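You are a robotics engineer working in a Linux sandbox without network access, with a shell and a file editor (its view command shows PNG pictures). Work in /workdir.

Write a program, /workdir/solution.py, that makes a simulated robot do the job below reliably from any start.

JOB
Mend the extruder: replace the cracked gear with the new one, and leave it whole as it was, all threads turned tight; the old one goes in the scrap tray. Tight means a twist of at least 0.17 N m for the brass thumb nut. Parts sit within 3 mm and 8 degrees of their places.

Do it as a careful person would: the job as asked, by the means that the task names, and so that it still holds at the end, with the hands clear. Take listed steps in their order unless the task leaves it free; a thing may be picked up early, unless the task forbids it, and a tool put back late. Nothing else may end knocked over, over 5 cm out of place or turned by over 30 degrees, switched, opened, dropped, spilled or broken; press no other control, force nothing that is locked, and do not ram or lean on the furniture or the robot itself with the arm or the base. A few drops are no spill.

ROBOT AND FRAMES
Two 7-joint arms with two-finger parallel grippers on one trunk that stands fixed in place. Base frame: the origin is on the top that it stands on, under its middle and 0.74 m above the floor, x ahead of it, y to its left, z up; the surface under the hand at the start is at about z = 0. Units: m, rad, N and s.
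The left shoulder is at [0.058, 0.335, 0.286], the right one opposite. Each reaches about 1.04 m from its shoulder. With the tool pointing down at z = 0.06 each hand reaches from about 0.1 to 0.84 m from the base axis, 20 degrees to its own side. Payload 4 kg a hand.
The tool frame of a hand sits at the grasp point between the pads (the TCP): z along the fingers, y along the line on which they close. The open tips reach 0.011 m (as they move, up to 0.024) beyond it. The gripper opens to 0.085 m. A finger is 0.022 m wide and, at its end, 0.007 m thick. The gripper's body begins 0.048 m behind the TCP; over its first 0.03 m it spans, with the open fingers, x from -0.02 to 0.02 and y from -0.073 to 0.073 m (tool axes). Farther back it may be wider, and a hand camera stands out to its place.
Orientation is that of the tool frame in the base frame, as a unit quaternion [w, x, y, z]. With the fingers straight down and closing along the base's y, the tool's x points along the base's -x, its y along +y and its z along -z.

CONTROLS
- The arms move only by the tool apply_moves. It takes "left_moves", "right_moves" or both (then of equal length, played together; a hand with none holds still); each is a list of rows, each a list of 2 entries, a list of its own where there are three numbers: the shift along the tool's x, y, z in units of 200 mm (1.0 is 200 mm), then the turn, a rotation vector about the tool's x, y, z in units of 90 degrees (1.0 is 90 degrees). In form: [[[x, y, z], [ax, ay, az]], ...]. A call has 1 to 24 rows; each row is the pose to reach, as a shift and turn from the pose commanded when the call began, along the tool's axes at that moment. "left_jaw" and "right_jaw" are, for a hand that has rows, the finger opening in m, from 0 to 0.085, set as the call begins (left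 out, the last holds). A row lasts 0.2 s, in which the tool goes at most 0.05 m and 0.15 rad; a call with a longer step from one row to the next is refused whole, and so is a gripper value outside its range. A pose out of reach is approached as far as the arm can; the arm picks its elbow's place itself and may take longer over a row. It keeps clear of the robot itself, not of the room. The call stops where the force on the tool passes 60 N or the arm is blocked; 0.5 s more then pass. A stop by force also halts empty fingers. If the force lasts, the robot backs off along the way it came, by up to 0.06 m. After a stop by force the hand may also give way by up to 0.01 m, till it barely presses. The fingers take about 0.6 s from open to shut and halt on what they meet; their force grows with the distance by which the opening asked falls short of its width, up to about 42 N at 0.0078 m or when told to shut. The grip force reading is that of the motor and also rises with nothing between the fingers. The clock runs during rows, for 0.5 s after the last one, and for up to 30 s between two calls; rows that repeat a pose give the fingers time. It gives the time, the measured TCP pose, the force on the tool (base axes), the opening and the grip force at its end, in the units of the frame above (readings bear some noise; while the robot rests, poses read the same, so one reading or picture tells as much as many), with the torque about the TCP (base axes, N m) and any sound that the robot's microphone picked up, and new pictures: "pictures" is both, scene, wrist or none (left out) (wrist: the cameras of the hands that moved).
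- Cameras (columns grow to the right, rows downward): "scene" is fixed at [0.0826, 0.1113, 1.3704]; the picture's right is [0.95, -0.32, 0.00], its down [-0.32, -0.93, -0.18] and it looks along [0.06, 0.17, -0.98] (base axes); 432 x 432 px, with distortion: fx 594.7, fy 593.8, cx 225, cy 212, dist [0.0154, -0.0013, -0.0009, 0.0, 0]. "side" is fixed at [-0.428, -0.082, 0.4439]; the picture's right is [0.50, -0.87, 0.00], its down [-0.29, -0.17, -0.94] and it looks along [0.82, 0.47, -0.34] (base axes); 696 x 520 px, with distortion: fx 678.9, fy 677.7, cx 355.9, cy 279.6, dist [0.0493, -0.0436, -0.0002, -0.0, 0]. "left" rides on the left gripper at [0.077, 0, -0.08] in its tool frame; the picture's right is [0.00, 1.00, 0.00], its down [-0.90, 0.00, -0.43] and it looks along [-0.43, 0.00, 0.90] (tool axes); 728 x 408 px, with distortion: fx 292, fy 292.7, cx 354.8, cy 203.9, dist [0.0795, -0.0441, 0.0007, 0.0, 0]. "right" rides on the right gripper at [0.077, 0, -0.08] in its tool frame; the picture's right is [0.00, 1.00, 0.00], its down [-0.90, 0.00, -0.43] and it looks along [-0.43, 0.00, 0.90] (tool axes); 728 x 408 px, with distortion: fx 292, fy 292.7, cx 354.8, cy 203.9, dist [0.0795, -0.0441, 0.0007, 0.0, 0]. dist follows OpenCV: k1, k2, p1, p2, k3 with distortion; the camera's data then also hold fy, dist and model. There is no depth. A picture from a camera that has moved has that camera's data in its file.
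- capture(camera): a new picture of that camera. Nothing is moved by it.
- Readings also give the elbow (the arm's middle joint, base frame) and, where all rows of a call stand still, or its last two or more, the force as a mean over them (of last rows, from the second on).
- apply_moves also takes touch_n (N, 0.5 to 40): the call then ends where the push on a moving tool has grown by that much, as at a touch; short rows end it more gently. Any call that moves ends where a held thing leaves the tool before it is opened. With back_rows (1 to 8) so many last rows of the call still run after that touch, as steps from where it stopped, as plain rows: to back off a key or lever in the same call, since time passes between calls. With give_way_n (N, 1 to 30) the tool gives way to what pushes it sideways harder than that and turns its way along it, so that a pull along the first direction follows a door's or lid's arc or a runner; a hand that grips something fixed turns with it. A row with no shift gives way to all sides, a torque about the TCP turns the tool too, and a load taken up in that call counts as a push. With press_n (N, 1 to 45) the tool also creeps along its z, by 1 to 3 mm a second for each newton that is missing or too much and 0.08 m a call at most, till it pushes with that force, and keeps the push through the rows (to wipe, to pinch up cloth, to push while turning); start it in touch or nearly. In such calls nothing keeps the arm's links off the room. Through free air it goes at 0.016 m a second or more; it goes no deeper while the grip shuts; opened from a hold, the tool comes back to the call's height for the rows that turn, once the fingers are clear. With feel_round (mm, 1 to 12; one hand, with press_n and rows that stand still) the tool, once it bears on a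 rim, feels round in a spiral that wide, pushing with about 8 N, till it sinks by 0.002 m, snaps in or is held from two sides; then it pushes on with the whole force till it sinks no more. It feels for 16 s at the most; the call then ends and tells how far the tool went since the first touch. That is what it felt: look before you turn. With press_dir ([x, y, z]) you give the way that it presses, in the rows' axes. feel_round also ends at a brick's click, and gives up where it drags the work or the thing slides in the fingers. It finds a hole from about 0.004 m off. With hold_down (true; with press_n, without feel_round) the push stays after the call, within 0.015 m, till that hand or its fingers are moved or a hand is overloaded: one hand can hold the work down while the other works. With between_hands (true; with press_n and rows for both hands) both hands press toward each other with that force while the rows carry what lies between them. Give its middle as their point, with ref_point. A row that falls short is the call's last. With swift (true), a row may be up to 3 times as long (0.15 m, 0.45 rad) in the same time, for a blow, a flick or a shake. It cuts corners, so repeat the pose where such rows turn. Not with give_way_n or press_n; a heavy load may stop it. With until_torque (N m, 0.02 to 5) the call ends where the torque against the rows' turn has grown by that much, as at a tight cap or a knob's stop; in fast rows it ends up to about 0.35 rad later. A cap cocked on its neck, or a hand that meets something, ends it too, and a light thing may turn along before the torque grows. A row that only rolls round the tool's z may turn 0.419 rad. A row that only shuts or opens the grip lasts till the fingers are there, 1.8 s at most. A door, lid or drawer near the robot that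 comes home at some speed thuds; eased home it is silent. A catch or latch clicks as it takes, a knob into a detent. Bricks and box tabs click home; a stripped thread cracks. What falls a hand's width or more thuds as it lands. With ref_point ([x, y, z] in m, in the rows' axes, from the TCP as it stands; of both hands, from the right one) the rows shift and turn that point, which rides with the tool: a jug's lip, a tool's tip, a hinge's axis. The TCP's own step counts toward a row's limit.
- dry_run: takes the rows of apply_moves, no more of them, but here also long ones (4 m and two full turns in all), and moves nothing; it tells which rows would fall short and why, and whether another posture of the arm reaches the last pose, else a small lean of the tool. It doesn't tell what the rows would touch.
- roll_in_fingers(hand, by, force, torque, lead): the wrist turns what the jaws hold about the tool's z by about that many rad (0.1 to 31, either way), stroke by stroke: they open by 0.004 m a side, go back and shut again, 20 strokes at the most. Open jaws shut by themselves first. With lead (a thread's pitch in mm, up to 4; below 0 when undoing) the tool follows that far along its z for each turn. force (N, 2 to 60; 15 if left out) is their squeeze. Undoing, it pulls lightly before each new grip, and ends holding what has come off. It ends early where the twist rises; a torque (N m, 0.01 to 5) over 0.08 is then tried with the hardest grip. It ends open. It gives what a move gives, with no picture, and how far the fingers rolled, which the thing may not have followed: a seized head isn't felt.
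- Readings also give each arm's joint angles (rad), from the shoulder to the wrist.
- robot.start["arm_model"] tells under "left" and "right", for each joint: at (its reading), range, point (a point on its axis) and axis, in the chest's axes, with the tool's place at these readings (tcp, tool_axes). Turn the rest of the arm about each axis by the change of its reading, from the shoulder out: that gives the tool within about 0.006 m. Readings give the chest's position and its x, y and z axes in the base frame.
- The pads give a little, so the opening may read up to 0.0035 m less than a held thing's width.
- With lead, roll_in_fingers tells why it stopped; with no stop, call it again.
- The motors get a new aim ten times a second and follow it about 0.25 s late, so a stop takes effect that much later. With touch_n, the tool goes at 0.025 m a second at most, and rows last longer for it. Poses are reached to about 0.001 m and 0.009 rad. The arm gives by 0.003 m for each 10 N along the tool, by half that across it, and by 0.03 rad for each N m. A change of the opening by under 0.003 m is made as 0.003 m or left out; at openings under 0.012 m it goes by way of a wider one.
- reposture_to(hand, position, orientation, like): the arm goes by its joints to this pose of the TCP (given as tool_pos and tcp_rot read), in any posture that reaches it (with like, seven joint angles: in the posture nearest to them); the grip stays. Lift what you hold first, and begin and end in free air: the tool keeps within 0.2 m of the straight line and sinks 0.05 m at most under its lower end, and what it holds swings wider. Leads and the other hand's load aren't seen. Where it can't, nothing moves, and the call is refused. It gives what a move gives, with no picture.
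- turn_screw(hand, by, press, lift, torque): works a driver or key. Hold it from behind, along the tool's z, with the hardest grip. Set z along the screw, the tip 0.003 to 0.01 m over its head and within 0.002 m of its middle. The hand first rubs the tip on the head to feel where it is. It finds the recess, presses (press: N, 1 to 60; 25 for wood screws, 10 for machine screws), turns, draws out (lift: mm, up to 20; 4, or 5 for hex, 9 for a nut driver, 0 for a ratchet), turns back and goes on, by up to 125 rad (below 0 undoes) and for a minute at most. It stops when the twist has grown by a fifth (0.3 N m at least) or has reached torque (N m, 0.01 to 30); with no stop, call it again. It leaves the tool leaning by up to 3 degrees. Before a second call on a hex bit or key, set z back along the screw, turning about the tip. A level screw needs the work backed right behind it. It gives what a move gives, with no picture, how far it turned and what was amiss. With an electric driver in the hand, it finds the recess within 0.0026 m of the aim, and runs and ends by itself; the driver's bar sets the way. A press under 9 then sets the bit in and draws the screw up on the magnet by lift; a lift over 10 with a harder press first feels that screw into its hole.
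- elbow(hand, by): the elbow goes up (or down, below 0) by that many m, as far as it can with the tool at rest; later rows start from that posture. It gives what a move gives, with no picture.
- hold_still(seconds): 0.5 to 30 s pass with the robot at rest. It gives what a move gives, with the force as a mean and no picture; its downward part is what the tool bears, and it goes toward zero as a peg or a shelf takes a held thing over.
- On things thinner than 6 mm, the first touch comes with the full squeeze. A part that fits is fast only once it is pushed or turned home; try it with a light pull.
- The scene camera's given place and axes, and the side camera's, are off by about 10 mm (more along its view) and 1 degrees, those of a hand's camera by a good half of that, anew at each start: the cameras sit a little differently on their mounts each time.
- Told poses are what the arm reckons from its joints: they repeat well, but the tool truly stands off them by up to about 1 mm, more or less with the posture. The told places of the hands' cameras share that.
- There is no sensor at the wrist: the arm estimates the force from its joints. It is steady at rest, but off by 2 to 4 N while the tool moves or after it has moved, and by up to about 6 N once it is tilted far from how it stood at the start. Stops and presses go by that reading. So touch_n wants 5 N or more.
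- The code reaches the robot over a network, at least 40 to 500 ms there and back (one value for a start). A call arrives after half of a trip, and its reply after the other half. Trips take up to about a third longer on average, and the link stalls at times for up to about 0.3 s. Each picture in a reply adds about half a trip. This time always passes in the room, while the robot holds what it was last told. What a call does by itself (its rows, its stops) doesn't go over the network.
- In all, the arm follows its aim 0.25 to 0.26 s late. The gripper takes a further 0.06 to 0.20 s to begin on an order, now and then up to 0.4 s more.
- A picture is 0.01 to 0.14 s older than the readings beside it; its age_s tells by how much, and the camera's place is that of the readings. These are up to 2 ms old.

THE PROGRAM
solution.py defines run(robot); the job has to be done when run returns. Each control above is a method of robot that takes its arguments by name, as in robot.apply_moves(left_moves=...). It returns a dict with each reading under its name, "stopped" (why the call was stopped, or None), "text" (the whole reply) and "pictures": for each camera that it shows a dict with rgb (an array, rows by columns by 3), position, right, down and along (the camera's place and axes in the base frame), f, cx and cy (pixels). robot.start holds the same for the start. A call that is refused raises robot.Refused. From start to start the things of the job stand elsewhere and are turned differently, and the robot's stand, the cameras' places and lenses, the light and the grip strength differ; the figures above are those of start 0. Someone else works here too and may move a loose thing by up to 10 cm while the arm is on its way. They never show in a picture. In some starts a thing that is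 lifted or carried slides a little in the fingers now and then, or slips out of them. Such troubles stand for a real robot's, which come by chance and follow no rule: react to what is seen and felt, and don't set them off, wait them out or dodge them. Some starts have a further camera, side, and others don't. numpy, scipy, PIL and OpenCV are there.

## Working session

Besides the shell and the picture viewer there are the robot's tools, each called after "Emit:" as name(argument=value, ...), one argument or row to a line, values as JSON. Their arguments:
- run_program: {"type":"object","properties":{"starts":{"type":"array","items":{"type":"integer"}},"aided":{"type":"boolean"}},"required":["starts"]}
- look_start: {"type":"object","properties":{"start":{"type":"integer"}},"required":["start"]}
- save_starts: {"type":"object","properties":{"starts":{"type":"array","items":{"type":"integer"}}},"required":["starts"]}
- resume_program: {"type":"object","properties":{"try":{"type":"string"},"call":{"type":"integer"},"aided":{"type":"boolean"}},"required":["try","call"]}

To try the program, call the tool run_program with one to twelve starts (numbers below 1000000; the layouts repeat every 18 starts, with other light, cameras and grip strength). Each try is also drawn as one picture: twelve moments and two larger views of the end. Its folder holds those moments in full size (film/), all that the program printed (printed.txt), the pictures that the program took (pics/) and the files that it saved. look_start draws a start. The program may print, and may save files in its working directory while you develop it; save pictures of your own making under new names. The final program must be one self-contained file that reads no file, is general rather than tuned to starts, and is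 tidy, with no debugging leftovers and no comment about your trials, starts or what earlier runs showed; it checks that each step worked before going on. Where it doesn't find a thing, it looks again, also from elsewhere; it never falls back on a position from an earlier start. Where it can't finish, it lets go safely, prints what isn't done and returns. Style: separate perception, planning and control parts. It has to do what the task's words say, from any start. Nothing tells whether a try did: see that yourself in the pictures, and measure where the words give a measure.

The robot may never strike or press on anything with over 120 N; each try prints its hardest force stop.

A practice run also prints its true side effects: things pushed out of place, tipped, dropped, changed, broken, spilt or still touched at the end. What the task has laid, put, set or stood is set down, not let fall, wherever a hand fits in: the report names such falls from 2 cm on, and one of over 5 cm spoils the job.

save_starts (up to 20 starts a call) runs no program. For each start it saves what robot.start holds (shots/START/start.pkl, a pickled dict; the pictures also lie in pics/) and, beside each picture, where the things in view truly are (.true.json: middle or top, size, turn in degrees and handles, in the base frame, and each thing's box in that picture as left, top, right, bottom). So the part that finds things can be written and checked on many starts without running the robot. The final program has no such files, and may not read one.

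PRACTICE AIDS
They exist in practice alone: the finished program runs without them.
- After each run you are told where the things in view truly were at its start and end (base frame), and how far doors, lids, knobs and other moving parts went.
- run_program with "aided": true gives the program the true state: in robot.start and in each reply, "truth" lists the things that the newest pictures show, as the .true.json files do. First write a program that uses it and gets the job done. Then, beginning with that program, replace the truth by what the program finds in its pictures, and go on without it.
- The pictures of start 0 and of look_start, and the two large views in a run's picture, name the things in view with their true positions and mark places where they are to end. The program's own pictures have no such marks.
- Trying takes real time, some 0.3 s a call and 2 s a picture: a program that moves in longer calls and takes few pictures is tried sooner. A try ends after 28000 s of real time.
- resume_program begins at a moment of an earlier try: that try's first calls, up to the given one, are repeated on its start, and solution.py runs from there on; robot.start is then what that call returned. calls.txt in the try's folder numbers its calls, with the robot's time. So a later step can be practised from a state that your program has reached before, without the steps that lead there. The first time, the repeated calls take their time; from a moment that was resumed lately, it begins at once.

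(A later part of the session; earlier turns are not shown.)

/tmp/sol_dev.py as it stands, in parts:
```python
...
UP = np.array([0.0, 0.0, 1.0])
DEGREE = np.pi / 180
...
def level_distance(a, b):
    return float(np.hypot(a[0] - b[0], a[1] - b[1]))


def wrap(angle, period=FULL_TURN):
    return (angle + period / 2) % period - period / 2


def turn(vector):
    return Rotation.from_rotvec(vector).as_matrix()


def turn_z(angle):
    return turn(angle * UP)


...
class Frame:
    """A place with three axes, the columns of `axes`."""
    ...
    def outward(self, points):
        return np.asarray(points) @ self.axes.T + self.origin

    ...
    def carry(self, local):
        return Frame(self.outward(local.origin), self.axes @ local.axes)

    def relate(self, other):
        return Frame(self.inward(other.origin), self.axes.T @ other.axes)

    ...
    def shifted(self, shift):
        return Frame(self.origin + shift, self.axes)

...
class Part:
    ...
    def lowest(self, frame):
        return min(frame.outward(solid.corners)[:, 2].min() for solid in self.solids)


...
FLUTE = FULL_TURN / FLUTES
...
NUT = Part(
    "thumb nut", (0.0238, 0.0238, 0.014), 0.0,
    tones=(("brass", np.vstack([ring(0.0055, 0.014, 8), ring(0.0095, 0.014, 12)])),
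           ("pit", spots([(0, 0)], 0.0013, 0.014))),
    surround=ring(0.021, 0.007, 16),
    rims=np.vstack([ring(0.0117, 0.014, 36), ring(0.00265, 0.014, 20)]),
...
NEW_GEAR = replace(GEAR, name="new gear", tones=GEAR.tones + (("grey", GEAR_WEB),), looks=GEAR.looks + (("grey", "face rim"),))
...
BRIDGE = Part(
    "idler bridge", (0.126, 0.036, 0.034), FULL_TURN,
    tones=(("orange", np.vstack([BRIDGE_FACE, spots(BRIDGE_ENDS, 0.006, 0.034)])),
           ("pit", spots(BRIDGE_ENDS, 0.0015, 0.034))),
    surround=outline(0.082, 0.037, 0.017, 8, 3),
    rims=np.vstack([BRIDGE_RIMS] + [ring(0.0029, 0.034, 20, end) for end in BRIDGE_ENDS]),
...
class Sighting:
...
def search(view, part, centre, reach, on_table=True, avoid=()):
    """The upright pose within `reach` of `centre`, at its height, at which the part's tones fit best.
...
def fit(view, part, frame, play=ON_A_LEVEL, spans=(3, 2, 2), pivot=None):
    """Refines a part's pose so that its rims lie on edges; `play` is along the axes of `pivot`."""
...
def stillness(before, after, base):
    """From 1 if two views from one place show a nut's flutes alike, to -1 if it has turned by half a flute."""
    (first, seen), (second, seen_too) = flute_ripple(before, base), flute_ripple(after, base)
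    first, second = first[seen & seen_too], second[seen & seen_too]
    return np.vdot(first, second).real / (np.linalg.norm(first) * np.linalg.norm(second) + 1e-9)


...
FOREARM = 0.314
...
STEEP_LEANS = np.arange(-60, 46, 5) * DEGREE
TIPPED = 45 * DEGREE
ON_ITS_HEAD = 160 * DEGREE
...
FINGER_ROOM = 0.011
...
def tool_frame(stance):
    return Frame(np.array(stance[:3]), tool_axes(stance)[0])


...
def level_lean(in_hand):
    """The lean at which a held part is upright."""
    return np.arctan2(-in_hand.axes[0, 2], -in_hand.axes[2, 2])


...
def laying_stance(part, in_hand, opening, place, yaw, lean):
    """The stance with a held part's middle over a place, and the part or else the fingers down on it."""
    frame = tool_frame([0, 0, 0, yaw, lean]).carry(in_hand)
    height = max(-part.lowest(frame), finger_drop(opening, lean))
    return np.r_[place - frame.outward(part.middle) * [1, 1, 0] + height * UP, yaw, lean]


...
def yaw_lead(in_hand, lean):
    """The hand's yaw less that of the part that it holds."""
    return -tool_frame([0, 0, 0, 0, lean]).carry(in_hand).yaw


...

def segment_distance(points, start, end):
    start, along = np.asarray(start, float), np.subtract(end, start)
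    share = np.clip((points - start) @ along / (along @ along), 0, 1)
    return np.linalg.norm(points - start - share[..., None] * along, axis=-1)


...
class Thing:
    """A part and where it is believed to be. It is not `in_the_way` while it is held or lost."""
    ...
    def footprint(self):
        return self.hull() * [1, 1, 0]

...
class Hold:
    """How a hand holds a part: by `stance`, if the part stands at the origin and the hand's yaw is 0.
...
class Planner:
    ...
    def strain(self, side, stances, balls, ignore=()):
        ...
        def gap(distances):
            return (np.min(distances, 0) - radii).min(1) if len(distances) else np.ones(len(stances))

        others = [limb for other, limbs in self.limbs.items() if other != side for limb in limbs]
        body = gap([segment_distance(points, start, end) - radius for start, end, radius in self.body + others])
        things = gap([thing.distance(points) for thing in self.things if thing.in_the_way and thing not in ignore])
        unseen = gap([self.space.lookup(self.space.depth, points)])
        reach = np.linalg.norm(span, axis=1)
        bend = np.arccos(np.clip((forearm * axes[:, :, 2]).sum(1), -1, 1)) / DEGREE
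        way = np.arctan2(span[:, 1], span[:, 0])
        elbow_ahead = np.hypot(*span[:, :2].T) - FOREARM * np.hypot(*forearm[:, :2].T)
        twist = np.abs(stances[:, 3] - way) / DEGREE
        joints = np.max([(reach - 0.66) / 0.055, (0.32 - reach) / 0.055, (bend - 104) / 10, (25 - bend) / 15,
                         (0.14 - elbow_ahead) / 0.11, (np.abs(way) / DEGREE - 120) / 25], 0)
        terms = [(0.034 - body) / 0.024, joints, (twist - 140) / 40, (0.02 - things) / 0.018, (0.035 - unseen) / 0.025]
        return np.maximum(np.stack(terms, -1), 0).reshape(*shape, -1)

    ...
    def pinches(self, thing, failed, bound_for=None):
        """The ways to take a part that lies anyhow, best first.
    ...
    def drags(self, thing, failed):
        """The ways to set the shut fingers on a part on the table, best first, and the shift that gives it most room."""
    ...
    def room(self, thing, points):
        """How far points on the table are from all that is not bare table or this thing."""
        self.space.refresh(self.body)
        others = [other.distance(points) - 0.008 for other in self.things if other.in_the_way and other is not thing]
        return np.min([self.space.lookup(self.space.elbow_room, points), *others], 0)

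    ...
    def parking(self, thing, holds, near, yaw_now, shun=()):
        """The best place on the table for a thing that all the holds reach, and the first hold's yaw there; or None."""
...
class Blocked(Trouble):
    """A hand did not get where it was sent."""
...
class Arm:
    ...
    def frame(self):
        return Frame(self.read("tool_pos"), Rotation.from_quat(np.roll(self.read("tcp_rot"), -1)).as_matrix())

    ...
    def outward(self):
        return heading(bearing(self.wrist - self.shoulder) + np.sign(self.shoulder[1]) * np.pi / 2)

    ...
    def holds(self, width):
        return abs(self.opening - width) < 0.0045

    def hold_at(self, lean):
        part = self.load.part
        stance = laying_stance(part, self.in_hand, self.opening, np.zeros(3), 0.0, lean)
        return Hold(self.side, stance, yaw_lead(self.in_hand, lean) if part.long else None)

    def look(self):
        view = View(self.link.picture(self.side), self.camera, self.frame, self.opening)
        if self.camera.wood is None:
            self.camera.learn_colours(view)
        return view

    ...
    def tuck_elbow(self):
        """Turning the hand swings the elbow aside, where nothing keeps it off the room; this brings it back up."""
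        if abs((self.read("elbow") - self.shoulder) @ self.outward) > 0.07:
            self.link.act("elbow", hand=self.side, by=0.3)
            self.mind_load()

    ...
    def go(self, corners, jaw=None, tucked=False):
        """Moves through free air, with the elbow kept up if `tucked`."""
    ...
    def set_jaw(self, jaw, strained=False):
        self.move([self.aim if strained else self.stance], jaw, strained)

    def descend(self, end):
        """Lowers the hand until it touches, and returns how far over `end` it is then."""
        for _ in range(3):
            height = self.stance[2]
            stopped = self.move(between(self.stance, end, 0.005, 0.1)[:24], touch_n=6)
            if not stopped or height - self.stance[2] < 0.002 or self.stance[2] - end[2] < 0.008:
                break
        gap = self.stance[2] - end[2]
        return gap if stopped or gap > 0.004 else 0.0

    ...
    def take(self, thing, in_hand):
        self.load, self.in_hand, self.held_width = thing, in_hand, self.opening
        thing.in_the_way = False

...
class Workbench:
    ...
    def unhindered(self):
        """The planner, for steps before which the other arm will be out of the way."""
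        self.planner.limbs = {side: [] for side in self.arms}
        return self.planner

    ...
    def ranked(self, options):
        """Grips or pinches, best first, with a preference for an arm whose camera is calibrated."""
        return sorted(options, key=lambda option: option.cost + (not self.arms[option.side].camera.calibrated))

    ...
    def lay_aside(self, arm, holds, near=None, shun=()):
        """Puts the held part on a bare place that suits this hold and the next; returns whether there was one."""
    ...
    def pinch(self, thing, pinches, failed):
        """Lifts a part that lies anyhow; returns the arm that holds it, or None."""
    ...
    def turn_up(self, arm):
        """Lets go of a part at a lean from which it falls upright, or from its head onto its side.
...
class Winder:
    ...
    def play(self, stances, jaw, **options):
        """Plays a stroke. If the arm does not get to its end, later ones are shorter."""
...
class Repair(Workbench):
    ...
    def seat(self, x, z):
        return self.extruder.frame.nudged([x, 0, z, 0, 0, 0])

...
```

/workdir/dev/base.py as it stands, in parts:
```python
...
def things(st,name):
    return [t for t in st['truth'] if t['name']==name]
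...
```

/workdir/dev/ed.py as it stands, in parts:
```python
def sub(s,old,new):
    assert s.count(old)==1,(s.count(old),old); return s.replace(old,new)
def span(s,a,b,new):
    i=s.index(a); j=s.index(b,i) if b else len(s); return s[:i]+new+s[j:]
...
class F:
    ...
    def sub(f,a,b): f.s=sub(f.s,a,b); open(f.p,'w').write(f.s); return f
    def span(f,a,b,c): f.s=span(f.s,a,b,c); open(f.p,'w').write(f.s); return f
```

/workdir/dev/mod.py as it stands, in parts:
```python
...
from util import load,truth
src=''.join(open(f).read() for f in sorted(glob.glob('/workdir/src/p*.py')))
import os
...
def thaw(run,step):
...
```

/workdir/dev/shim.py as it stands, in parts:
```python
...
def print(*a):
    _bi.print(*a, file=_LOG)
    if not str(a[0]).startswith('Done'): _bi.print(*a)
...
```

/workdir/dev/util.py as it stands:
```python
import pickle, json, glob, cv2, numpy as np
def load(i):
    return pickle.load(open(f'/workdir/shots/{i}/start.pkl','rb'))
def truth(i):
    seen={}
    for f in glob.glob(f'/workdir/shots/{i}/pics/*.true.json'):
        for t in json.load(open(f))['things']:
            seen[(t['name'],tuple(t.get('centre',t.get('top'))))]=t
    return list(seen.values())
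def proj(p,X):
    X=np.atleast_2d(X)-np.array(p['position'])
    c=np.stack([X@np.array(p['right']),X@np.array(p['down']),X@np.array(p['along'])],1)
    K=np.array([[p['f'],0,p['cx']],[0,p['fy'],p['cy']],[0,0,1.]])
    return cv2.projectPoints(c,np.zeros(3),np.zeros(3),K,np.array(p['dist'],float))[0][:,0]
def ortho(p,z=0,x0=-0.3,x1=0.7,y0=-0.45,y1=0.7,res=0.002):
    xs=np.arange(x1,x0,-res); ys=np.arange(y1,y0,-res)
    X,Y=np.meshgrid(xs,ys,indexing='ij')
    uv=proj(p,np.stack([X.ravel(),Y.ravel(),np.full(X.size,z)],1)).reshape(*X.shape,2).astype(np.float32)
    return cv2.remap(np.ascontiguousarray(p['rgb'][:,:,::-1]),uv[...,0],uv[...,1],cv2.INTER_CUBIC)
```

```bash
cd /workdir; cp -r src src_034; cd dev; cat ed.py; cat > t44.py <<'E'
# offline simulation of uprighting: cycles needed
from mod import *
class Stub(Arm):
    def __init__(s,side,st,w): s.side=side; s._st=st; s._w=w; s.load=None
    stance=property(lambda s:s._st); frame=property(lambda s:tool_frame(s._st)); opening=property(lambda s:s._w)
def rest_on_table(part,axes,mid):
    t=Frame(np.zeros(3),axes).tilt
    goal=0 if t<part.topple else (part.rests[1] if t<(part.rests[1]+(25 if part.rests[1]<2 else 22)*DEGREE) else np.pi)
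    ax=np.cross(UP,axes[:,2]); ax=ax/(np.linalg.norm(ax)+1e-12)
    A=turn((goal-t)*ax)@axes; f=Frame(mid*[1,1,0]-A@part.middle,A); return f.shifted(-part.lowest(f)*UP)
def sim(R,thing):
    part=thing.part; hist=[]; failed=[]
    def lay(arm,holds,near=None,shun=()):
        found=R.unhindered().parking(thing,holds,R.extruder.frame.origin,arm.stance[3],[])
        if not found: return False
        st=laying_stance(part,arm.in_hand,arm.opening,found[0].origin,found[1],holds[0].stance[4]); f=tool_frame(st).carry(arm.in_hand)
        thing.frame=rest_on_table(part,f.axes,f.outward(part.middle)); arm.load=None; thing.in_the_way=True
        hist[-1]+='>%d(t%d)'%(round(st[4]/DEGREE),round(f.tilt/DEGREE)); return True
    R.lay_aside=lay
    for n in range(7):
        if thing.frame.tilt<.1: return n,hist
        ps=R.ranked(R.unhindered().pinches(thing,failed))
        if not ps or ps[0].tight:
            d,shift=R.planner.drags(thing,failed)
            if d: thing.frame=thing.frame.shifted(shift); hist.append('drag'); continue
            if not ps: return 9,hist+['stuck']
        p=ps[0]; arm=Stub(p.side,p.stance,p.width); arm.take(thing,arm.frame.relate(thing.frame)); hist.append('%s%d'%(p.side[0],round(p.stance[4]/DEGREE)))
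        try: R.turn_up(arm)
        except Trouble: return 9,hist+['noplace']
    return (7 if thing.frame.tilt<.1 else 9),hist
def state(run,step):
    R=thaw(run,step); R.planner.refused={'left':[],'right':[]}; R.planner.space.depth=None; return R
if __name__=='__main__':
  tot={}
  for run in ['033_start1','033_start7','033_start13','033_start4','034_start113']:
    R=state(run,2); rng=np.random.default_rng(1); P=R.planner
    for part,tilt in ((NUT,90),(NUT,180),(NEW_GEAR,143),(BRIDGE,90),(BRIDGE,180)):
      for k in range(2):
        thing=Thing(part,None); 
        while True:
            mid=R.extruder.frame.origin+np.r_[rng.uniform(-.2,.2,2),0]
            A=turn_z(rng.uniform(0,7))@turn([tilt*DEGREE,0,0]); f=Frame(mid-A@part.middle,A); thing.frame=f.shifted(-part.lowest(f)*UP)
            if P.room(thing,thing.footprint()).min()>.005 and mid[0]>.08: break
        P.things.append(thing); t0=time.time(); n,h=sim(R,thing); P.things.remove(thing); tot.setdefault((part.name,tilt),[]).append(n)
        if len(sys.argv)>1 and n>=int(sys.argv[1]): print(run[9:],part.name,tilt,mid[:2].round(2),n,*h,'%.0fs'%(time.time()-t0),flush=True)
  for k,v in tot.items(): print(k,v)
E
time python t44.py 5
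```

```text
def sub(s,old,new):
    assert s.count(old)==1,(s.count(old),old); return s.replace(old,new)
def span(s,a,b,new):
    i=s.index(a); j=s.index(b,i) if b else len(s); return s[:i]+new+s[j:]
import glob
class F:
    def __init__(f,k): f.p=glob.glob('/workdir/src/p%s_*.py'%k)[0] if isinstance(k,int) else k; f.s=open(f.p).read()
    def sub(f,a,b): f.s=sub(f.s,a,b); open(f.p,'w').write(f.s); return f
    def span(f,a,b,c): f.s=span(f.s,a,b,c); open(f.p,'w').write(f.s); return f
1 new gear 143 [0.13 0.28] 9 drag stuck 0s
7 thumb nut 90 [0.09 0.37] 9 stuck 0s
13 new gear 143 [0.1 0.3] 9 stuck 0s
13 new gear 143 [0.21 0.26] 9 r0>0(t143) r15>15(t143) r15>15(t143) r15>15(t143) r15>15(t143) r15>15(t143) r15>15(t143) 5sTraceback (most recent call last):
  File "/workdir/dev/t44.py", line 36, in <module>
    R=state(run,2); rng=np.random.default_rng(1); P=R.planner
  File "/workdir/dev/t44.py", line 32, in state
    R=thaw(run,step); R.planner.refused={'left':[],'right':[]}; R.planner.space.depth=None; return R
  File "/workdir/dev/mod.py", line 51, in thaw
    return go(pickle.load(gzip.open('/workdir/runs/%s/state%d.gz'%(run,step))))
                          ~~~~~~~~~^^^^^^^^^^^^^^^^^^^^^^^^^^^^^^^^^^^^^^^^^^
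    binary_file = GzipFile(filename, gz_mode, compresslevel)
    fileobj = self.myfileobj = builtins.open(filename, mode or 'rb')
                               ~~~~~~~~~~~~~^^^^^^^^^^^^^^^^^^^^^^^^
FileNotFoundError: [Errno 2] No such file or directory: '/workdir/runs/034_start113/state2.gz'

real	0m50.699s
user	0m50.252s
sys	0m0.568s
```

```bash
cd /workdir/dev; sed -i "s#glob.glob('/workdir/src/p\*.py')#glob.glob('/workdir/%s/p*.py'%__import__('os').environ.get('SRC','src'))#" mod.py
python - <<'E'
from ed import F
F('t44.py').sub("'034_start113'","'033_start12','033_start3'").sub("range(2):","range(3):").sub("and mid[0]>.08","and mid[0]>.08 and level_distance(mid,(.06,.33))>.12")
F(4).span("        bend = np.arccos(np.clip((forearm","        terms = [(0.034 - body)",'''        way = np.arctan2(span[:, 1], span[:, 0])
        bend, droop, twist = np.array(wrist_angles(forearm, axes, way, stances[:, 3])) / DEGREE
        elbow_ahead = np.hypot(*span[:, :2].T) - FOREARM * np.hypot(*forearm[:, :2].T)
        joints = np.max([(reach - 0.66) / 0.055, (0.32 - reach) / 0.055, (bend - 104) / 10, (25 - droop) / 15,
                         (0.14 - elbow_ahead) / 0.11, (np.abs(way) / DEGREE - 120) / 25], 0)
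''').sub("(twist - 140) / 40","(np.abs(twist) - 140) / 40").sub('''def segment_distance(''','''def wrist_angles(forearm, axes, way, yaw):
    """How far the hand is bent from the forearm, how much of that is downward, and how far it is twisted.

    A hand that is bent upward may come back with the wrist turned inside out."""
    hinge = np.cross(forearm, axes[:, :, 2])
    bend = np.arccos(np.clip((forearm * axes[:, :, 2]).sum(1), -1, 1))
    droop = np.arcsin(np.clip(hinge[:, 1] * np.cos(way) - hinge[:, 0] * np.sin(way), -1, 1))
    twist = np.arctan2((hinge * axes[:, :, 0]).sum(1), -(hinge * axes[:, :, 1]).sum(1))
    return bend, droop, yaw - way + wrap(twist - yaw + way)


def segment_distance(''')
E
(SRC=src_034 python t44.py > /tmp/o1 2>&1 &) ; sleep 5; python t44.py > /tmp/o2 2>&1; sleep 20; cat /tmp/o1; echo; cat /tmp/o2
```

```text
('thumb nut', 90) [1, 1, 1, 2, 1, 1, 1, 1, 1, 1, 1, 1, 1, 2, 1, 1, 1, 1]
('thumb nut', 180) [2, 2, 2, 2, 2, 2, 2, 2, 2, 2, 2, 2, 2, 2, 2, 2, 2, 2]
('new gear', 143) [1, 1, 1, 2, 2, 1, 9, 1, 9, 2, 1, 2, 1, 1, 2, 2, 2, 3]
('idler bridge', 90) [1, 1, 1, 1, 1, 1, 1, 1, 1, 1, 1, 1, 1, 1, 1, 1, 1, 1]
('idler bridge', 180) [2, 2, 2, 2, 3, 2, 3, 4, 3, 2, 2, 3, 2, 2, 2, 3, 2, 2]

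('thumb nut', 90) [1, 1, 1, 1, 1, 1, 1, 1, 1, 1, 1, 1, 1, 2, 1, 1, 1, 1]
('thumb nut', 180) [2, 2, 2, 2, 2, 2, 3, 3, 2, 2, 2, 2, 2, 2, 2, 2, 2, 2]
('new gear', 143) [1, 1, 1, 9, 9, 1, 9, 1, 9, 2, 1, 2, 2, 1, 2, 2, 2, 3]
('idler bridge', 90) [1, 1, 1, 1, 1, 1, 1, 1, 1, 1, 1, 1, 1, 1, 1, 1, 1, 1]
('idler bridge', 180) [2, 2, 2, 2, 2, 2, 9, 9, 3, 2, 3, 3, 9, 2, 2, 2, 2, 2]
```

```bash
cd /workdir/dev; python t44.py 0 2>&1 | grep -v "nut" | cut -c1-150 | head -60
```

```text
1 new gear 143 [0.12 0.02] 1 r30>-55(t58) 1s
1 new gear 143 [ 0.12 -0.  ] 1 r30>-55(t58) 1s
1 new gear 143 [0.23 0.11] 1 r30>-55(t58) 1s
1 idler bridge 90 [0.18 0.1 ] 1 r10>-55(t25) 1s
1 idler bridge 90 [0.13 0.06] 1 r10>-55(t25) 1s
1 idler bridge 90 [0.2  0.07] 1 r10>-55(t25) 1s
1 idler bridge 180 [0.19 0.12] 2 r25>-55(t100) r10>-55(t25) 1s
1 idler bridge 180 [0.21 0.2 ] 2 r30>-45(t105) r10>-55(t25) 1s
1 idler bridge 180 [ 0.14 -0.03] 2 r20>-55(t105) r10>-55(t25) 1s
7 new gear 143 [0.25 0.16] 9 r15>15(t143) r15>15(t143) r15>15(t143) r15>15(t143) r15>15(t143) r15>15(t143) r15>15(t143) 5s
7 new gear 143 [0.22 0.34] 9 r0>0(t143) r15>15(t143) r15>15(t143) r15>15(t143) r15>15(t143) r15>15(t143) r15>15(t143) 5s
7 new gear 143 [0.22 0.01] 1 l30>-55(t58) 0s
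7 idler bridge 90 [0.23 0.04] 1 r10>-55(t25) 0s
7 idler bridge 90 [0.22 0.15] 1 r10>-55(t25) 0s
7 idler bridge 90 [0.19 0.17] 1 r10>-55(t25) 0s
7 idler bridge 180 [ 0.25 -0.  ] 2 l30>-45(t105) r10>-55(t25) 1s
7 idler bridge 180 [0.2 0.2] 2 r15>-60(t105) l25>-45(t20) 1s
7 idler bridge 180 [0.22 0.01] 2 r30>-45(t105) r5>-60(t25) 1s
13 new gear 143 [0.21 0.26] 9 r0>0(t143) r15>15(t143) r15>15(t143) r15>15(t143) r15>15(t143) r15>15(t143) r15>15(t143) 5s
13 new gear 143 [0.21 0.34] 1 r25>-60(t58) 0s
13 new gear 143 [0.25 0.27] 9 r10>10(t143) r15>15(t143) r15>15(t143) r15>15(t143) r15>15(t143) r15>15(t143) r15>15(t143) 5s
13 idler bridge 90 [0.21 0.25] 1 r10>-55(t25) 1s
13 idler bridge 90 [0.26 0.35] 1 r10>-55(t25) 1s
13 idler bridge 90 [0.24 0.31] 1 r10>-55(t25) 1s
13 idler bridge 180 [0.26 0.32] 9 r20>-55(t105) r-30>-30(t90) r0>0(t90) r0>0(t90) r0>0(t90) r0>0(t90) r0>0(t90) 6s
13 idler bridge 180 [0.18 0.3 ] 9 r20>-55(t105) r-20>-20(t90) r0>0(t90) r0>0(t90) r0>0(t90) r0>0(t90) r0>0(t90) 6s
13 idler bridge 180 [0.13 0.03] 3 l25>-55(t100) l-20>-20(t90) l10>-55(t25) 2s
4 new gear 143 [0.26 0.17] 2 r15>15(t143) r30>-55(t58) 2s
4 new gear 143 [0.18 0.07] 1 r30>-55(t58) 1s
4 new gear 143 [0.25 0.25] 2 r20>20(t143) r30>-55(t58) 2s
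4 idler bridge 90 [0.18 0.05] 1 r10>-55(t25) 1s
4 idler bridge 90 [0.29 0.16] 1 r10>-55(t25) 1s
4 idler bridge 90 [0.24 0.16] 1 r10>-55(t25) 1s
4 idler bridge 180 [0.25 0.29] 2 r30>-45(t105) r10>-55(t25) 1s
4 idler bridge 180 [0.13 0.06] 3 r20>-55(t105) r0>0(t90) r10>-55(t25) 2s
4 idler bridge 180 [0.21 0.03] 3 r25>-55(t100) r0>0(t90) r10>-55(t25) 2s
12 new gear 143 [0.23 0.24] 2 r20>20(t143) r30>-55(t58) 1s
12 new gear 143 [0.27 0.29] 1 r25>-60(t58) 1s
12 new gear 143 [ 0.25 -0.01] 2 l20>20(t143) l30>-55(t58) 1s
12 idler bridge 90 [0.23 0.28] 1 r10>-55(t25) 1s
12 idler bridge 90 [0.19 0.2 ] 1 r10>-55(t25) 1s
12 idler bridge 90 [0.27 0.3 ] 1 r10>-55(t25) 1s
12 idler bridge 180 [0.22 0.36] 9 r30>-45(t105) r0>0(t90) r0>0(t90) r0>0(t90) r0>0(t90) r0>0(t90) r0>0(t90) 6s
12 idler bridge 180 [0.26 0.23] 2 r15>-60(t105) l10>-55(t25) 1s
12 idler bridge 180 [0.21 0.3 ] 2 r20>-55(t105) l10>-55(t25) 1s
3 new gear 143 [0.2  0.32] 2 r-5>-5(t143) r30>-55(t58) 2s
3 new gear 143 [0.21 0.12] 2 r15>15(t143) r30>-55(t58) 1s
3 new gear 143 [0.1  0.03] 3 drag r-10>-10(t143) r30>-55(t58) 2s
3 idler bridge 90 [0.16 0.08] 1 r10>-55(t25) 1s
3 idler bridge 90 [0.21 0.34] 1 r15>-45(t30) 1s
3 idler bridge 90 [0.26 0.27] 1 r10>-55(t25) 1s
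3 idler bridge 180 [0.25 0.23] 2 r30>-45(t105) l10>-55(t25) 1s
3 idler bridge 180 [0.12 0.07] 2 r15>-60(t105) r20>-45(t25) 1s
3 idler bridge 180 [0.15 0.09] 2 r25>-55(t100) r20>-45(t25) 1s
('new gear', 143) [1, 1, 1, 9, 9, 1, 9, 1, 9, 2, 1, 2, 2, 1, 2, 2, 2, 3]
('idler bridge', 90) [1, 1, 1, 1, 1, 1, 1, 1, 1, 1, 1, 1, 1, 1, 1, 1, 1, 1]
('idler bridge', 180) [2, 2, 2, 2, 2, 2, 9, 9, 3, 2, 3, 3, 9, 2, 2, 2, 2, 2]
```

```bash
cd /workdir/dev; python - <<'E'
from ed import F
F(2).sub('''    def lowest(self, frame):''','''    def next_rest(self, tilt):
        """The tilt to which it is turned next on its way to upright, and how far short of that it may be let go."""
        return (self.rests[1], 16 * DEGREE) if tilt > 160 * DEGREE else (0, self.topple)

    def lowest(self, frame):''')
F(4).sub("ON_ITS_HEAD = 160 * DEGREE\n","").sub("        goal = part.rests[1] if frame.tilt > ON_ITS_HEAD else max(frame.tilt - np.pi / 2, 20 * DEGREE)\n","        goal, slack = part.next_rest(frame.tilt)\n").sub('''                    tilt = abs(level - np.clip(level, STEEP_LEANS[0], STEEP_LEANS[-1]))
                    pinch.cost += 4 * max(tilt - goal, 0) + 20''','''                    short = abs(level - np.clip(level, STEEP_LEANS[1], STEEP_LEANS[-1])) - goal
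                    pinch.cost += 3 * max(short - slack / 2, 0) + 3 * (short > slack) + 20''')
F(6).span("        part, level, now = arm.load.part, level_lean","        if not self.lay_aside(arm, [arm.hold_at(np.clip(level, -TIPPED",'''        level, now = level_lean(arm.in_hand), arm.stance[4]
        goal, slack = arm.load.part.next_rest(abs(level - now))
        wanted = level - np.sign(level) * goal
        for most in np.array([45, 35, 55, 60, 25, 10]) * DEGREE:
            lean = np.clip(wanted, -most, min(most, STEEP_LEANS[-1]))
            if abs(lean - wanted) < slack and self.lay_aside(arm, [arm.hold_at(lean)]):
                return
        hold = replace(arm.hold_at(now), lead=yaw_lead(arm.in_hand, now))
        topward, swing = hold.lead + np.pi * (level > now), abs(wanted - now) - slack
        for end, side in itertools.product(np.array([-35, 25, -48, 38]) * DEGREE, self.arms):
            stance = np.array([0, 0, hold.stance[2], 0, end - np.sign(end) * swing])
            if self.lay_aside(arm, [hold, Hold(side, stance, topward + np.pi * (end > 0))]):
                return
''')
E
python t44.py 3 2>&1 | cut -c1-150 | head -60
```

```text
1 idler bridge 180 [0.21 0.2 ] 3 r25>-55(t100) r10>10(t90) r20>-45(t25) 2s
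13 idler bridge 180 [0.18 0.3 ] 3 r20>-55(t105) r-20>-20(t90) l15>-55(t20) 2s
12 idler bridge 90 [0.23 0.28] 3 r5>-55(t30) r-30>-30(t90) r20>-45(t25) 2s
12 idler bridge 180 [0.26 0.23] 3 r20>-55(t105) r-30>-30(t90) r20>-45(t25) 2s
3 new gear 143 [0.1  0.03] 3 drag r-10>-10(t143) r45>-45(t53) 2s
('thumb nut', 90) [1, 1, 1, 1, 1, 1, 1, 1, 1, 1, 1, 1, 1, 2, 1, 1, 1, 1]
('thumb nut', 180) [2, 2, 2, 2, 2, 2, 2, 2, 2, 2, 2, 2, 2, 2, 2, 2, 2, 2]
('new gear', 143) [1, 1, 1, 2, 2, 1, 2, 1, 1, 2, 1, 2, 1, 1, 2, 2, 2, 3]
('idler bridge', 90) [1, 1, 1, 2, 2, 2, 1, 1, 1, 1, 1, 1, 3, 1, 1, 1, 1, 1]
('idler bridge', 180) [2, 3, 2, 2, 2, 2, 2, 3, 2, 2, 2, 2, 2, 3, 2, 2, 2, 2]
```

```bash
cd /workdir/dev; python - <<'E'
from ed import F
F(4).sub("3 * (short > slack)","3 * (short > 0.95 * slack)")
F(6).sub('''        level, now = level_lean(arm.in_hand), arm.stance[4]
        goal, slack = arm.load.part.next_rest(abs(level - now))
''','''        level, now, tilt = level_lean(arm.in_hand), arm.stance[4], arm.frame.carry(arm.in_hand).tilt
        goal, slack = arm.load.part.next_rest(tilt)
''').sub("hold.lead + np.pi * (level > now), abs(wanted - now) - slack","hold.lead + np.pi * (wrap(level - now) > 0), tilt - goal - slack")
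E
python - <<'E'
import re,glob,numpy as np
for p in sorted(glob.glob('/workdir/runs/03[34]*/log.txt')):
    st=0; E={}
    for l in open(p):
        m=re.match(r'=== step (\d)',l)
        if m: st=int(m.group(1))
        m=re.match(r'#\d+ t\S+ r play.* e(\S+)',l)
        if m: E.setdefault(st,[]).append(float(m.group(1)))
    print(p.split('/')[3],*['%d: %.2f..%.2f'%(k,min(v),max(v)) for k,v in E.items()])
E
grep -n "blocked" ../runs/034_start101/log.txt | cut -c1-260 | head -5; grep -E "^#[0-9]+ t" ../runs/034_start101/log.txt | tail -32 | head -24 | sed -E 's/\{.*\}//; s/F\[[^]]*\]//' | cut -c1-170
```

```text
033_start1 1: -0.19..0.11 2: -0.21..0.09 8: -0.26..0.09 9: -0.20..0.11
033_start12 1: -0.13..0.12 2: -0.20..0.11 8: -0.25..0.11 9: -0.13..0.12
033_start13 1: -0.14..0.12 2: -0.22..0.11 8: -0.25..0.10
033_start14 1: -0.11..0.13 2: -0.17..0.10 8: -0.22..0.10 9: -0.16..0.12
033_start16 1: -0.21..0.12 2: -0.21..0.12 8: -0.25..0.12 9: -0.21..0.12
033_start2 1: -0.22..0.15 2: -0.10..0.11 8: -0.15..0.11 9: -0.25..0.15
033_start25 1: -0.20..0.13 2: 0.00..0.10 8: -0.03..0.07 9: -0.24..0.13
033_start3 1: -0.14..0.12 2: -0.22..0.10 8: -0.25..0.10 9: -0.21..0.12
033_start4 1: -0.16..0.12 2: -0.20..0.11 8: -0.24..0.11 9: -0.16..0.12
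033_start7 1: -0.21..0.13 2: 0.00..0.10
033_start8 1: -0.15..0.12 2: -0.20..0.11 8: -0.24..0.11 9: -0.18..0.12
033_start9 1: -0.12..0.12 2: -0.20..0.10 8: -0.25..0.10 9: -0.12..0.11
034_start101 1: -0.16..0.13 2: -0.20..0.11 8: -0.26..-0.26
034_start109
034_start110 1: -0.21..0.15 2: -0.10..0.11 8: -0.15..0.11 9: -0.21..0.15
034_start113 1: -0.15..0.15
034_start115 1: -0.21..0.13
034_start118 1: -0.15..0.13 2: -0.19..0.11
202:#158 t362.8 r go<travel<set_down n2  p[0.2378 0.3481 0.0824] y104.2 l-35.1 o0.0195 g41 F[8.1, -5.5, 0.0] q7 1.61 e0.02 STOP row 2: the arm was blocked 
203:   TROUBLE Blocked the right hand was held up (stopped in row 2 (right hand): the arm was blocked; the commanded pose is now the measured one)
1009:#859 t1487.3 r play<swing<wind n8 {'right_jaw': 0.035} p[0.0579 0.1559 0.1084] y144.3 l-0.4 o0.0353 g0 F[1.1, -0.4, -2.0] q7 3.07 e-0.26 STOP row 8: the arm was blocked (upper arm on something outside) 
1010:#860 t1488.4 r go<swing<wind n1  p[0.0589 0.1587 0.116 ] y145.2 l-0.0 o0.0353 g0 F[1.6, -1.7, -2.9] q7 3.08 e-0.26 STOP row 1: the arm was blocked (upper arm on something outside) 
1011:   TROUBLE Blocked the right hand was held up (stopped in row 1 (right hand): the arm was blocked (upper arm on something outside); the commanded pose is now the measured one)
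#772 t1391.1 elbow tuck_elbow<travel<set_down n0  p[0.2698 0.1937 0.099 ] y52.9 l14.8 o0.0238 g42  q7 2.77 e-0.05  
#774 t1396.3 r go<travel<set_down n14  p[0.2528 0.1627 0.0649] y53.1 l-45.0 o0.0238 g42  q7 0.34 e-0.07  
#775 t1397.6 elbow tuck_elbow<go<travel n0  p[0.253  0.1627 0.0652] y53.0 l-44.9 o0.0238 g42  q7 0.22 e-0.04  
#776 t1400.4 r descend<set_down<lay_aside n10  p[0.2537 0.1627 0.0243] y53.0 l-44.9 o0.0238 g42  q7 0.16 e-0.04 STOP row 10: touch 
#777 t1401.7 r set_jaw<release<set_down n1  p[0.2537 0.1627 0.0242] y53.0 l-44.9 o0.0356 g0  q7 0.16 e-0.04  
#778 t1403.6 r go<set_down<lay_aside n2  p[0.2551 0.1617 0.0942] y52.9 l-44.9 o0.0356 g0  q7 0.27 e-0.03  
#780 t1408.5 r go<travel<travel_to_any n11  p[0.2442 0.1749 0.201 ] y-21.3 l0.2 o0.0356 g0  q7 1.36 e-0.06  
#783 t1411.2 r go<travel<travel_to_any n2  p[0.2486 0.1738 0.129 ] y-22.1 l0.1 o0.0356 g0  q7 1.25 e-0.09  
#784 t1412.4 elbow tuck_elbow<go<travel n0  p[0.2477 0.1735 0.1292] y-22.1 l-0.0 o0.0356 g0  q7 1.31 e-0.07  
#787 t1417.0 r go<travel<travel_to_any n12  p[0.2559 0.1555 0.1308] y68.2 l-0.0 o0.0356 g0  q7 2.63 e-0.14  
#788 t1418.8 elbow tuck_elbow<go<travel n0  p[0.2559 0.1545 0.131 ] y68.1 l-0.1 o0.0356 g0  q7 2.91 e-0.07  
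#836 t1458.2 r go<travel<hover n1  p[0.258  0.1698 0.0971] y68.1 l0.3 o0.0356 g0  q7 2.84 e-0.08  
#837 t1459.4 elbow tuck_elbow<go<travel n0  p[0.2582 0.1696 0.0974] y68.1 l0.2 o0.0356 g0  q7 2.91 e-0.06  
#839 t1460.8 r go<grasp<fetch n2  p[0.2584 0.1695 0.0537] y68.7 l0.1 o0.0356 g0  q7 2.83 e-0.09  
#840 t1462.7 r descend<close_on<grasp n6  p[0.259  0.1697 0.0285] y68.2 l-0.0 o0.0356 g0  q7 2.66 e-0.12  
#841 t1464.1 r set_jaw<close_on<grasp n1  p[0.259  0.1697 0.0283] y68.2 l-0.0 o0.0244 g42  q7 2.66 e-0.12  
#843 t1466.1 r go<fetch<fetch_for n1  p[0.2586 0.1702 0.0677] y68.2 l-0.0 o0.0244 g42  q7 2.69 e-0.12  
#844 t1467.8 elbow tuck_elbow<travel<put_on n0  p[0.2583 0.1698 0.0677] y68.2 l-0.1 o0.0244 g42  q7 2.92 e-0.06  
#846 t1470.0 r go<travel<put_on n6  p[0.06   0.1547 0.1288] y48.0 l-0.0 o0.0244 g42  q7 2.08 e-0.09  
#847 t1471.2 elbow tuck_elbow<go<travel n0  p[0.0601 0.1548 0.1289] y48.0 l0.0 o0.0244 g42  q7 2.15 e-0.07  
#849 t1472.6 r go<put_on<put_nut_on n1  p[0.0593 0.1553 0.1161] y48.0 l-0.4 o0.0244 g42  q7 2.12 e-0.07  
#850 t1474.4 r descend<put_on<put_nut_on n4  p[0.0597 0.155  0.1043] y48.0 l-0.4 o0.0244 g42  q7 2.06 e-0.09 STOP row 4: touch 
#851 t1475.7 r set_jaw<release<put_on n1  p[0.0596 0.1549 0.1043] y48.0 l-0.4 o0.0353 g0  q7 2.06 e-0.09  
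#852 t1476.6 r go<put_on<put_nut_on n1  p[0.0601 0.1558 0.1352] y48.6 l-0.4 o0.0353 g0  q7 2.09 e-0.09  
```

```bash
cd /workdir; ls runs/034_start101/film; grep -c "something outside" runs/*/log.txt | grep -v ":0"; grep -h "something outside" runs/0[0-2]*/log.txt runs/03[0-3]*/log.txt | grep "^#" | sed -E 's/\{.*\}//; s/F\[[^]]*\]//' | cut -c1-200 | head; python - <<'E'
import cv2
im=cv2.imread('/workdir/runs/034_start101/film.png'); print(im.shape)
h=im.shape[0]; cv2.imwrite('/workdir/pics/m1.png',im[int(h*0.55):])
E
```

```text
00_0s.png
01_38s.png
02_83s.png
03_144s.png
04_232s.png
05_338s.png
06_523s.png
07_684s.png
08_845s.png
09_1042s.png
10_1219s.png
11_1491s.png
runs/025_start4/log.txt:3
runs/027_start8/log.txt:2
runs/034_start101/log.txt:8
#381 t806.7 r go<retire<stand_down n12  p[0.3323 0.0524 0.3407] y0.3 l-0.0 o0.0352 g0  q7 -1.45 STOP row 12: the arm was blocked (upper arm on something outside) 
#968 t1961.0 r go<retire<lookouts n12  p[-0.0038 -0.1412  0.3378] y-120.9 l9.4 o0.0673 g0  q7 2.13 e0.02 STOP row 10: the arm was blocked (upper arm on something outside) 
(1000, 1280, 3)
```

View /workdir/pics/m1.png

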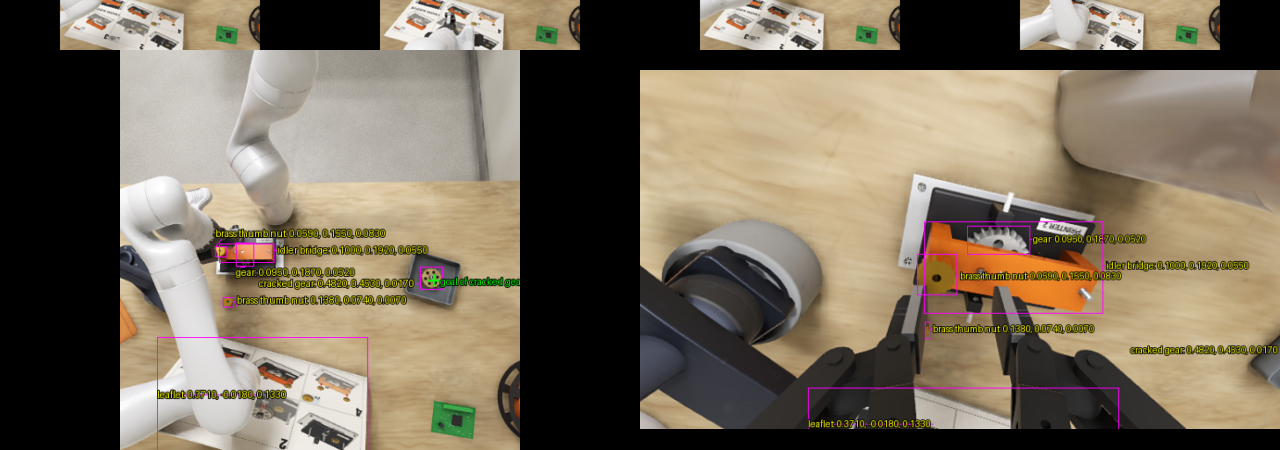

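```bash
cd /workdir; python - <<'E'
import re
for run in ('033_start1','033_start2'):
    st=0; E={}
    for l in open('runs/%s/log.txt'%run):
        m=re.match(r'=== step (\d)',l)
        if m: st=int(m.group(1))
        m=re.match(r'#\d+ t\S+ r play<(\w+).* n(\d+) .* y(\S+) .*q7 (\S+) e(\S+)',l)
        if m: E.setdefault(st,[]).append('%s y%.0f q%s e%s |'%(m.group(1)[0],float(m.group(3)),m.group(4),m.group(5)))
    for k in (2,8,9) if run[-1]=='1' else (9,): print(run,k,len(E[k]),*E[k][:8],'...',*E[k][-14:-8])
E
```

```text
033_start1 2 24 s y-51 q-2.16 e0.09 | w y145 q0.01 e-0.21 | s y-51 q-2.17 e0.09 | w y145 q0.04 e-0.20 | s y-51 q-2.16 e0.09 | w y145 q0.03 e-0.20 | s y-51 q-2.17 e0.09 | w y145 q0.03 e-0.20 | ... s y-51 q-2.15 e0.09 | w y145 q0.01 e-0.21 | s y-51 q-2.17 e0.09 | w y145 q0.09 e-0.19 | s y-51 q-2.15 e0.09 | w y145 q0.01 e-0.21 |
033_start1 8 36 s y145 q0.15 e-0.17 | w y-52 q-2.15 e0.09 | s y145 q0.03 e-0.21 | w y-52 q-2.18 e0.09 | s y145 q0.02 e-0.21 | w y-51 q-2.17 e0.09 | s y145 q0.02 e-0.21 | w y-52 q-2.17 e0.09 | ... s y145 q0.05 e-0.20 | w y-51 q-2.16 e0.09 | s y64 q-1.22 e-0.16 | t y30 q-1.70 e-0.13 | s y64 q-1.28 e-0.17 | s y145 q-0.14 e-0.26 |
033_start1 9 44 s y47 q-1.11 e-0.11 | w y-92 q-2.72 e0.11 | s y47 q-1.38 e-0.18 | w y-92 q-2.71 e0.11 | s y48 q-1.37 e-0.18 | w y-93 q-2.74 e0.10 | s y47 q-1.40 e-0.19 | w y-92 q-2.72 e0.10 | ... s y47 q-1.39 e-0.19 | w y-92 q-2.72 e0.10 | s y-5 q-1.96 e-0.09 | t y-39 q-2.45 e-0.06 | s y-5 q-2.16 e-0.15 | s y47 q-1.43 e-0.20 |
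033_start2 9 36 s y139 q0.04 e-0.24 | w y-57 q-1.78 e0.15 | s y140 q0.17 e-0.20 | w y-57 q-1.80 e0.15 | s y140 q0.16 e-0.21 | w y-57 q-1.78 e0.15 | s y139 q0.15 e-0.21 | w y-57 q-1.83 e0.14 | ... s y140 q0.17 e-0.21 | w y-57 q-1.81 e0.14 | s y58 q-0.87 e-0.10 | t y25 q-1.33 e-0.07 | s y58 q-1.09 e-0.16 | s y140 q0.02 e-0.25 |
```

```bash
cd /workdir/dev; python - <<'E'
from ed import F
F(7).span('''        reached = self.arm.stance[3]
        if not stopped and stances''','''        return stopped

    def swing''','''        reached, margin = self.arm.stance[3], (15 if stopped else 2) * DEGREE
        if "blocked" in stopped or not (stopped or abs(stances[-1][3] - reached) < 3 * DEGREE):
            if stances[-1][3] > stances[0][3]:
                self.stroke.high = reached - margin
            else:
                self.stroke.low = reached + margin
        if "passed its limit" in stopped or self.width < FLUTE:
            self.arm.set_jaw(NUT.width + FINGER_ROOM)
            raise Blocked("the fingers could not go round the nut")
''').sub('''        return gripped and (stillness(before, arm.look(), self.base) > 0.5 or "torque" in stopped)''','''        after = arm.look()
        arm.tuck_elbow()
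        return gripped and (stillness(before, after, self.base) > 0.5 or "torque" in stopped)''').sub('''            except Dropped:
                on_stud''','''            except (Dropped, Blocked):
                on_stud''')
F(6).sub("-0.025 * thing.part.long","-0.05 * thing.part.long")
F(3).sub('''    rough = Sighting(seat, 1.0) if part.long else search(view, part, seat.origin, 0.003, on_table=False)
    fine = fit(view, part, Frame(seat.origin, rough.frame.axes), spans=(4, 3, 2, 2))
    return rough.score > part.doubt and''','''    rough = search(view, part, seat.origin, 0.003, on_table=False)
    fine = fit(view, part, seat if part.long else Frame(seat.origin, rough.frame.axes), spans=(4, 3, 2, 2))
    return rough.score > (0.35 if part.long else part.doubt) and''')
E
grep -E "^   posture|INJECT|VERDICT|^#[0-9]+ t.*(descend|press|set_jaw)|^#[0-9]+ dry" ../runs/034_start113/log.txt | sed -E 's/\{.*\}//; s/F\[[^]]*\]//; s/hand would fall short: row[^(]*//' | cut -c1-140 | awk '/INJECT/{f=1} f' | head -24; grep -n -B3 -A2 "search idler bridge reach 0.035 score 0.41" ../runs/034_start118/log.txt | cut -c1-150 | head -12
```

```text
INJECT thumb nut [0.159  0.1684 0.1184] [0. 0. 0.]
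#73 t157.3 r set_jaw<empty_hands<recover n1  p[0.159  0.1684 0.1183] y36.0 l-0.3 o0.0000 g27  q7 -0.61 e0.03  
   posture thumb nut 0.68 [80, 83, 87] [0.0661 0.0435 0.013 ] tilt 101 low 0.2 ERR [0.1 0.5 1. ] yaw 0.0 (true tilt 90)
   posture thumb nut 0.69 [93, 96, 100] [0.0661 0.0436 0.013 ] tilt 100 low 0.3 ERR [0.1 0.6 1. ] yaw 0.0 (true tilt 90)
   posture thumb nut 0.72 [106, 109, 113] [0.0663 0.0437 0.013 ] tilt 100 low 0.2 ERR [0.3 0.7 1. ] yaw 0.0 (true tilt 90)
   posture thumb nut 0.71 [119, 122, 126] [0.0669 0.0433 0.013 ] tilt 101 low 0.1 ERR [0.9 0.3 1. ] yaw 0.0 (true tilt 90)
   posture thumb nut 0.69 [132, 135, 139] [0.0669 0.0428 0.0125] tilt 104 low -0.6 ERR [ 0.9 -0.2  0.5] yaw -0.0 (true tilt 90)
   posture thumb nut 0.70 [145, 148, 152] [0.0663 0.0437 0.013 ] tilt 101 low 0.1 ERR [0.3 0.7 1. ] yaw -0.0 (true tilt 90)
   posture thumb nut 0.70 [158, 161, 165] [0.0663 0.0434 0.0125] tilt 100 low -0.3 ERR [0.3 0.4 0.5] yaw -0.0 (true tilt 90)
   posture thumb nut 0.06 [171, 174, 178] [0.0076 0.143  0.012 ] tilt 84 low -0.1 ERR [-58.4 100.    0. ] yaw 0.0 (true tilt 90)
   posture thumb nut 0.69 [184, 187, 190] [0.0667 0.0428 0.0125] tilt 104 low -0.6 ERR [ 0.7 -0.2  0.5] yaw 0.0 (true tilt 90)
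   posture thumb nut 0.04 [196, 199, 202] [0.0084 0.1446 0.012 ] tilt 85 low 0.0 ERR [-57.6 101.6   0. ] yaw -0.0 (true tilt 90)
   posture thumb nut 0.68 [208, 211, 214] [0.0663 0.0434 0.013 ] tilt 102 low 0.1 ERR [0.3 0.4 1. ] yaw 0.0 (true tilt 90)
   posture thumb nut 0.69 [220, 223, 226] [0.067  0.0427 0.0125] tilt 104 low -0.6 ERR [ 1.  -0.3  0.5] yaw -0.0 (true tilt 90)
   posture thumb nut 0.70 [232, 235, 238] [0.0657 0.0434 0.0125] tilt 98 low -0.1 ERR [-0.3  0.4  0.5] yaw 0.0 (true tilt 90)
   posture thumb nut 0.69 [244, 247, 250] [0.0663 0.0441 0.013 ] tilt 100 low 0.2 ERR [0.3 1.1 1. ] yaw -0.0 (true tilt 90)
   posture thumb nut 0.69 [256, 259, 262] [0.0667 0.0434 0.0125] tilt 103 low -0.5 ERR [0.7 0.4 0.5] yaw -0.0 (true tilt 90)
   posture thumb nut 0.05 [268, 271, 274] [-0.0201  0.2456  0.012 ] tilt 75 low -0.0 ERR [-127.1   70.6  -66. ] yaw 0.0 (true tilt 0)
   posture thumb nut 0.70 [280, 283, 286] [0.0662 0.0437 0.013 ] tilt 101 low 0.2 ERR [0.2 0.7 1. ] yaw -0.0 (true tilt 90)
VERDICT LOST thumb nut from 72 0.68/t101/z0 0.69/t100/z0 0.72/t100/z0 0.71/t101/z0 0.69/t104/z-1 0.70/t101/z0 0.70/t100/z-0 0.06/t84/z-0 0.6
1972-#1728 t2283.0 r go<travel<hover n3 {'right_jaw': 0.047} p[0.2891 0.2232 0.1134] y90.2 l0.2 o0.0476 g0 F[-0.5, -1.6, -1.7] q7 3.06 e-0.14  
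1973-#1729 t2284.2 elbow tuck_elbow<go<travel n0 {'hand': 'right', 'by': 0.3} p[0.2891 0.2231 0.113 ] y90.2 l0.2 o0.0476 g0 F[-0.3, -1.5, -1.5] q7 3.0
1974-#1730 capture right look<fetch<fetch_for
1975:   search idler bridge reach 0.035 score 0.41 [0.2953 0.2291 0.    ] 
1976-   locate idler bridge NONE
1977-   search idler bridge reach 0.13 score 0.41 [0.2953 0.2291 0.    ] 
--
2136-#1877 t2456.4 r go<travel<hover n3 {'right_jaw': 0.047} p[0.2907 0.2242 0.1133] y90.1 l0.1 o0.0476 g0 F[0.2, -1.3, -1.4] q7 3.06 e-0.14  
2137-#1878 t2457.5 elbow tuck_elbow<go<travel n0 {'hand': 'right', 'by': 0.3} p[0.2904 0.224  0.1128] y90.0 l0.2 o0.0476 g0 F[-0.1, -1.0, -1.4] q7 3.0
2138-#1879 capture right look<fetch<fetch_for
2139:   search idler bridge reach 0.035 score 0.41 [0.2942 0.2298 0.    ] 
2140-   locate idler bridge NONE
```

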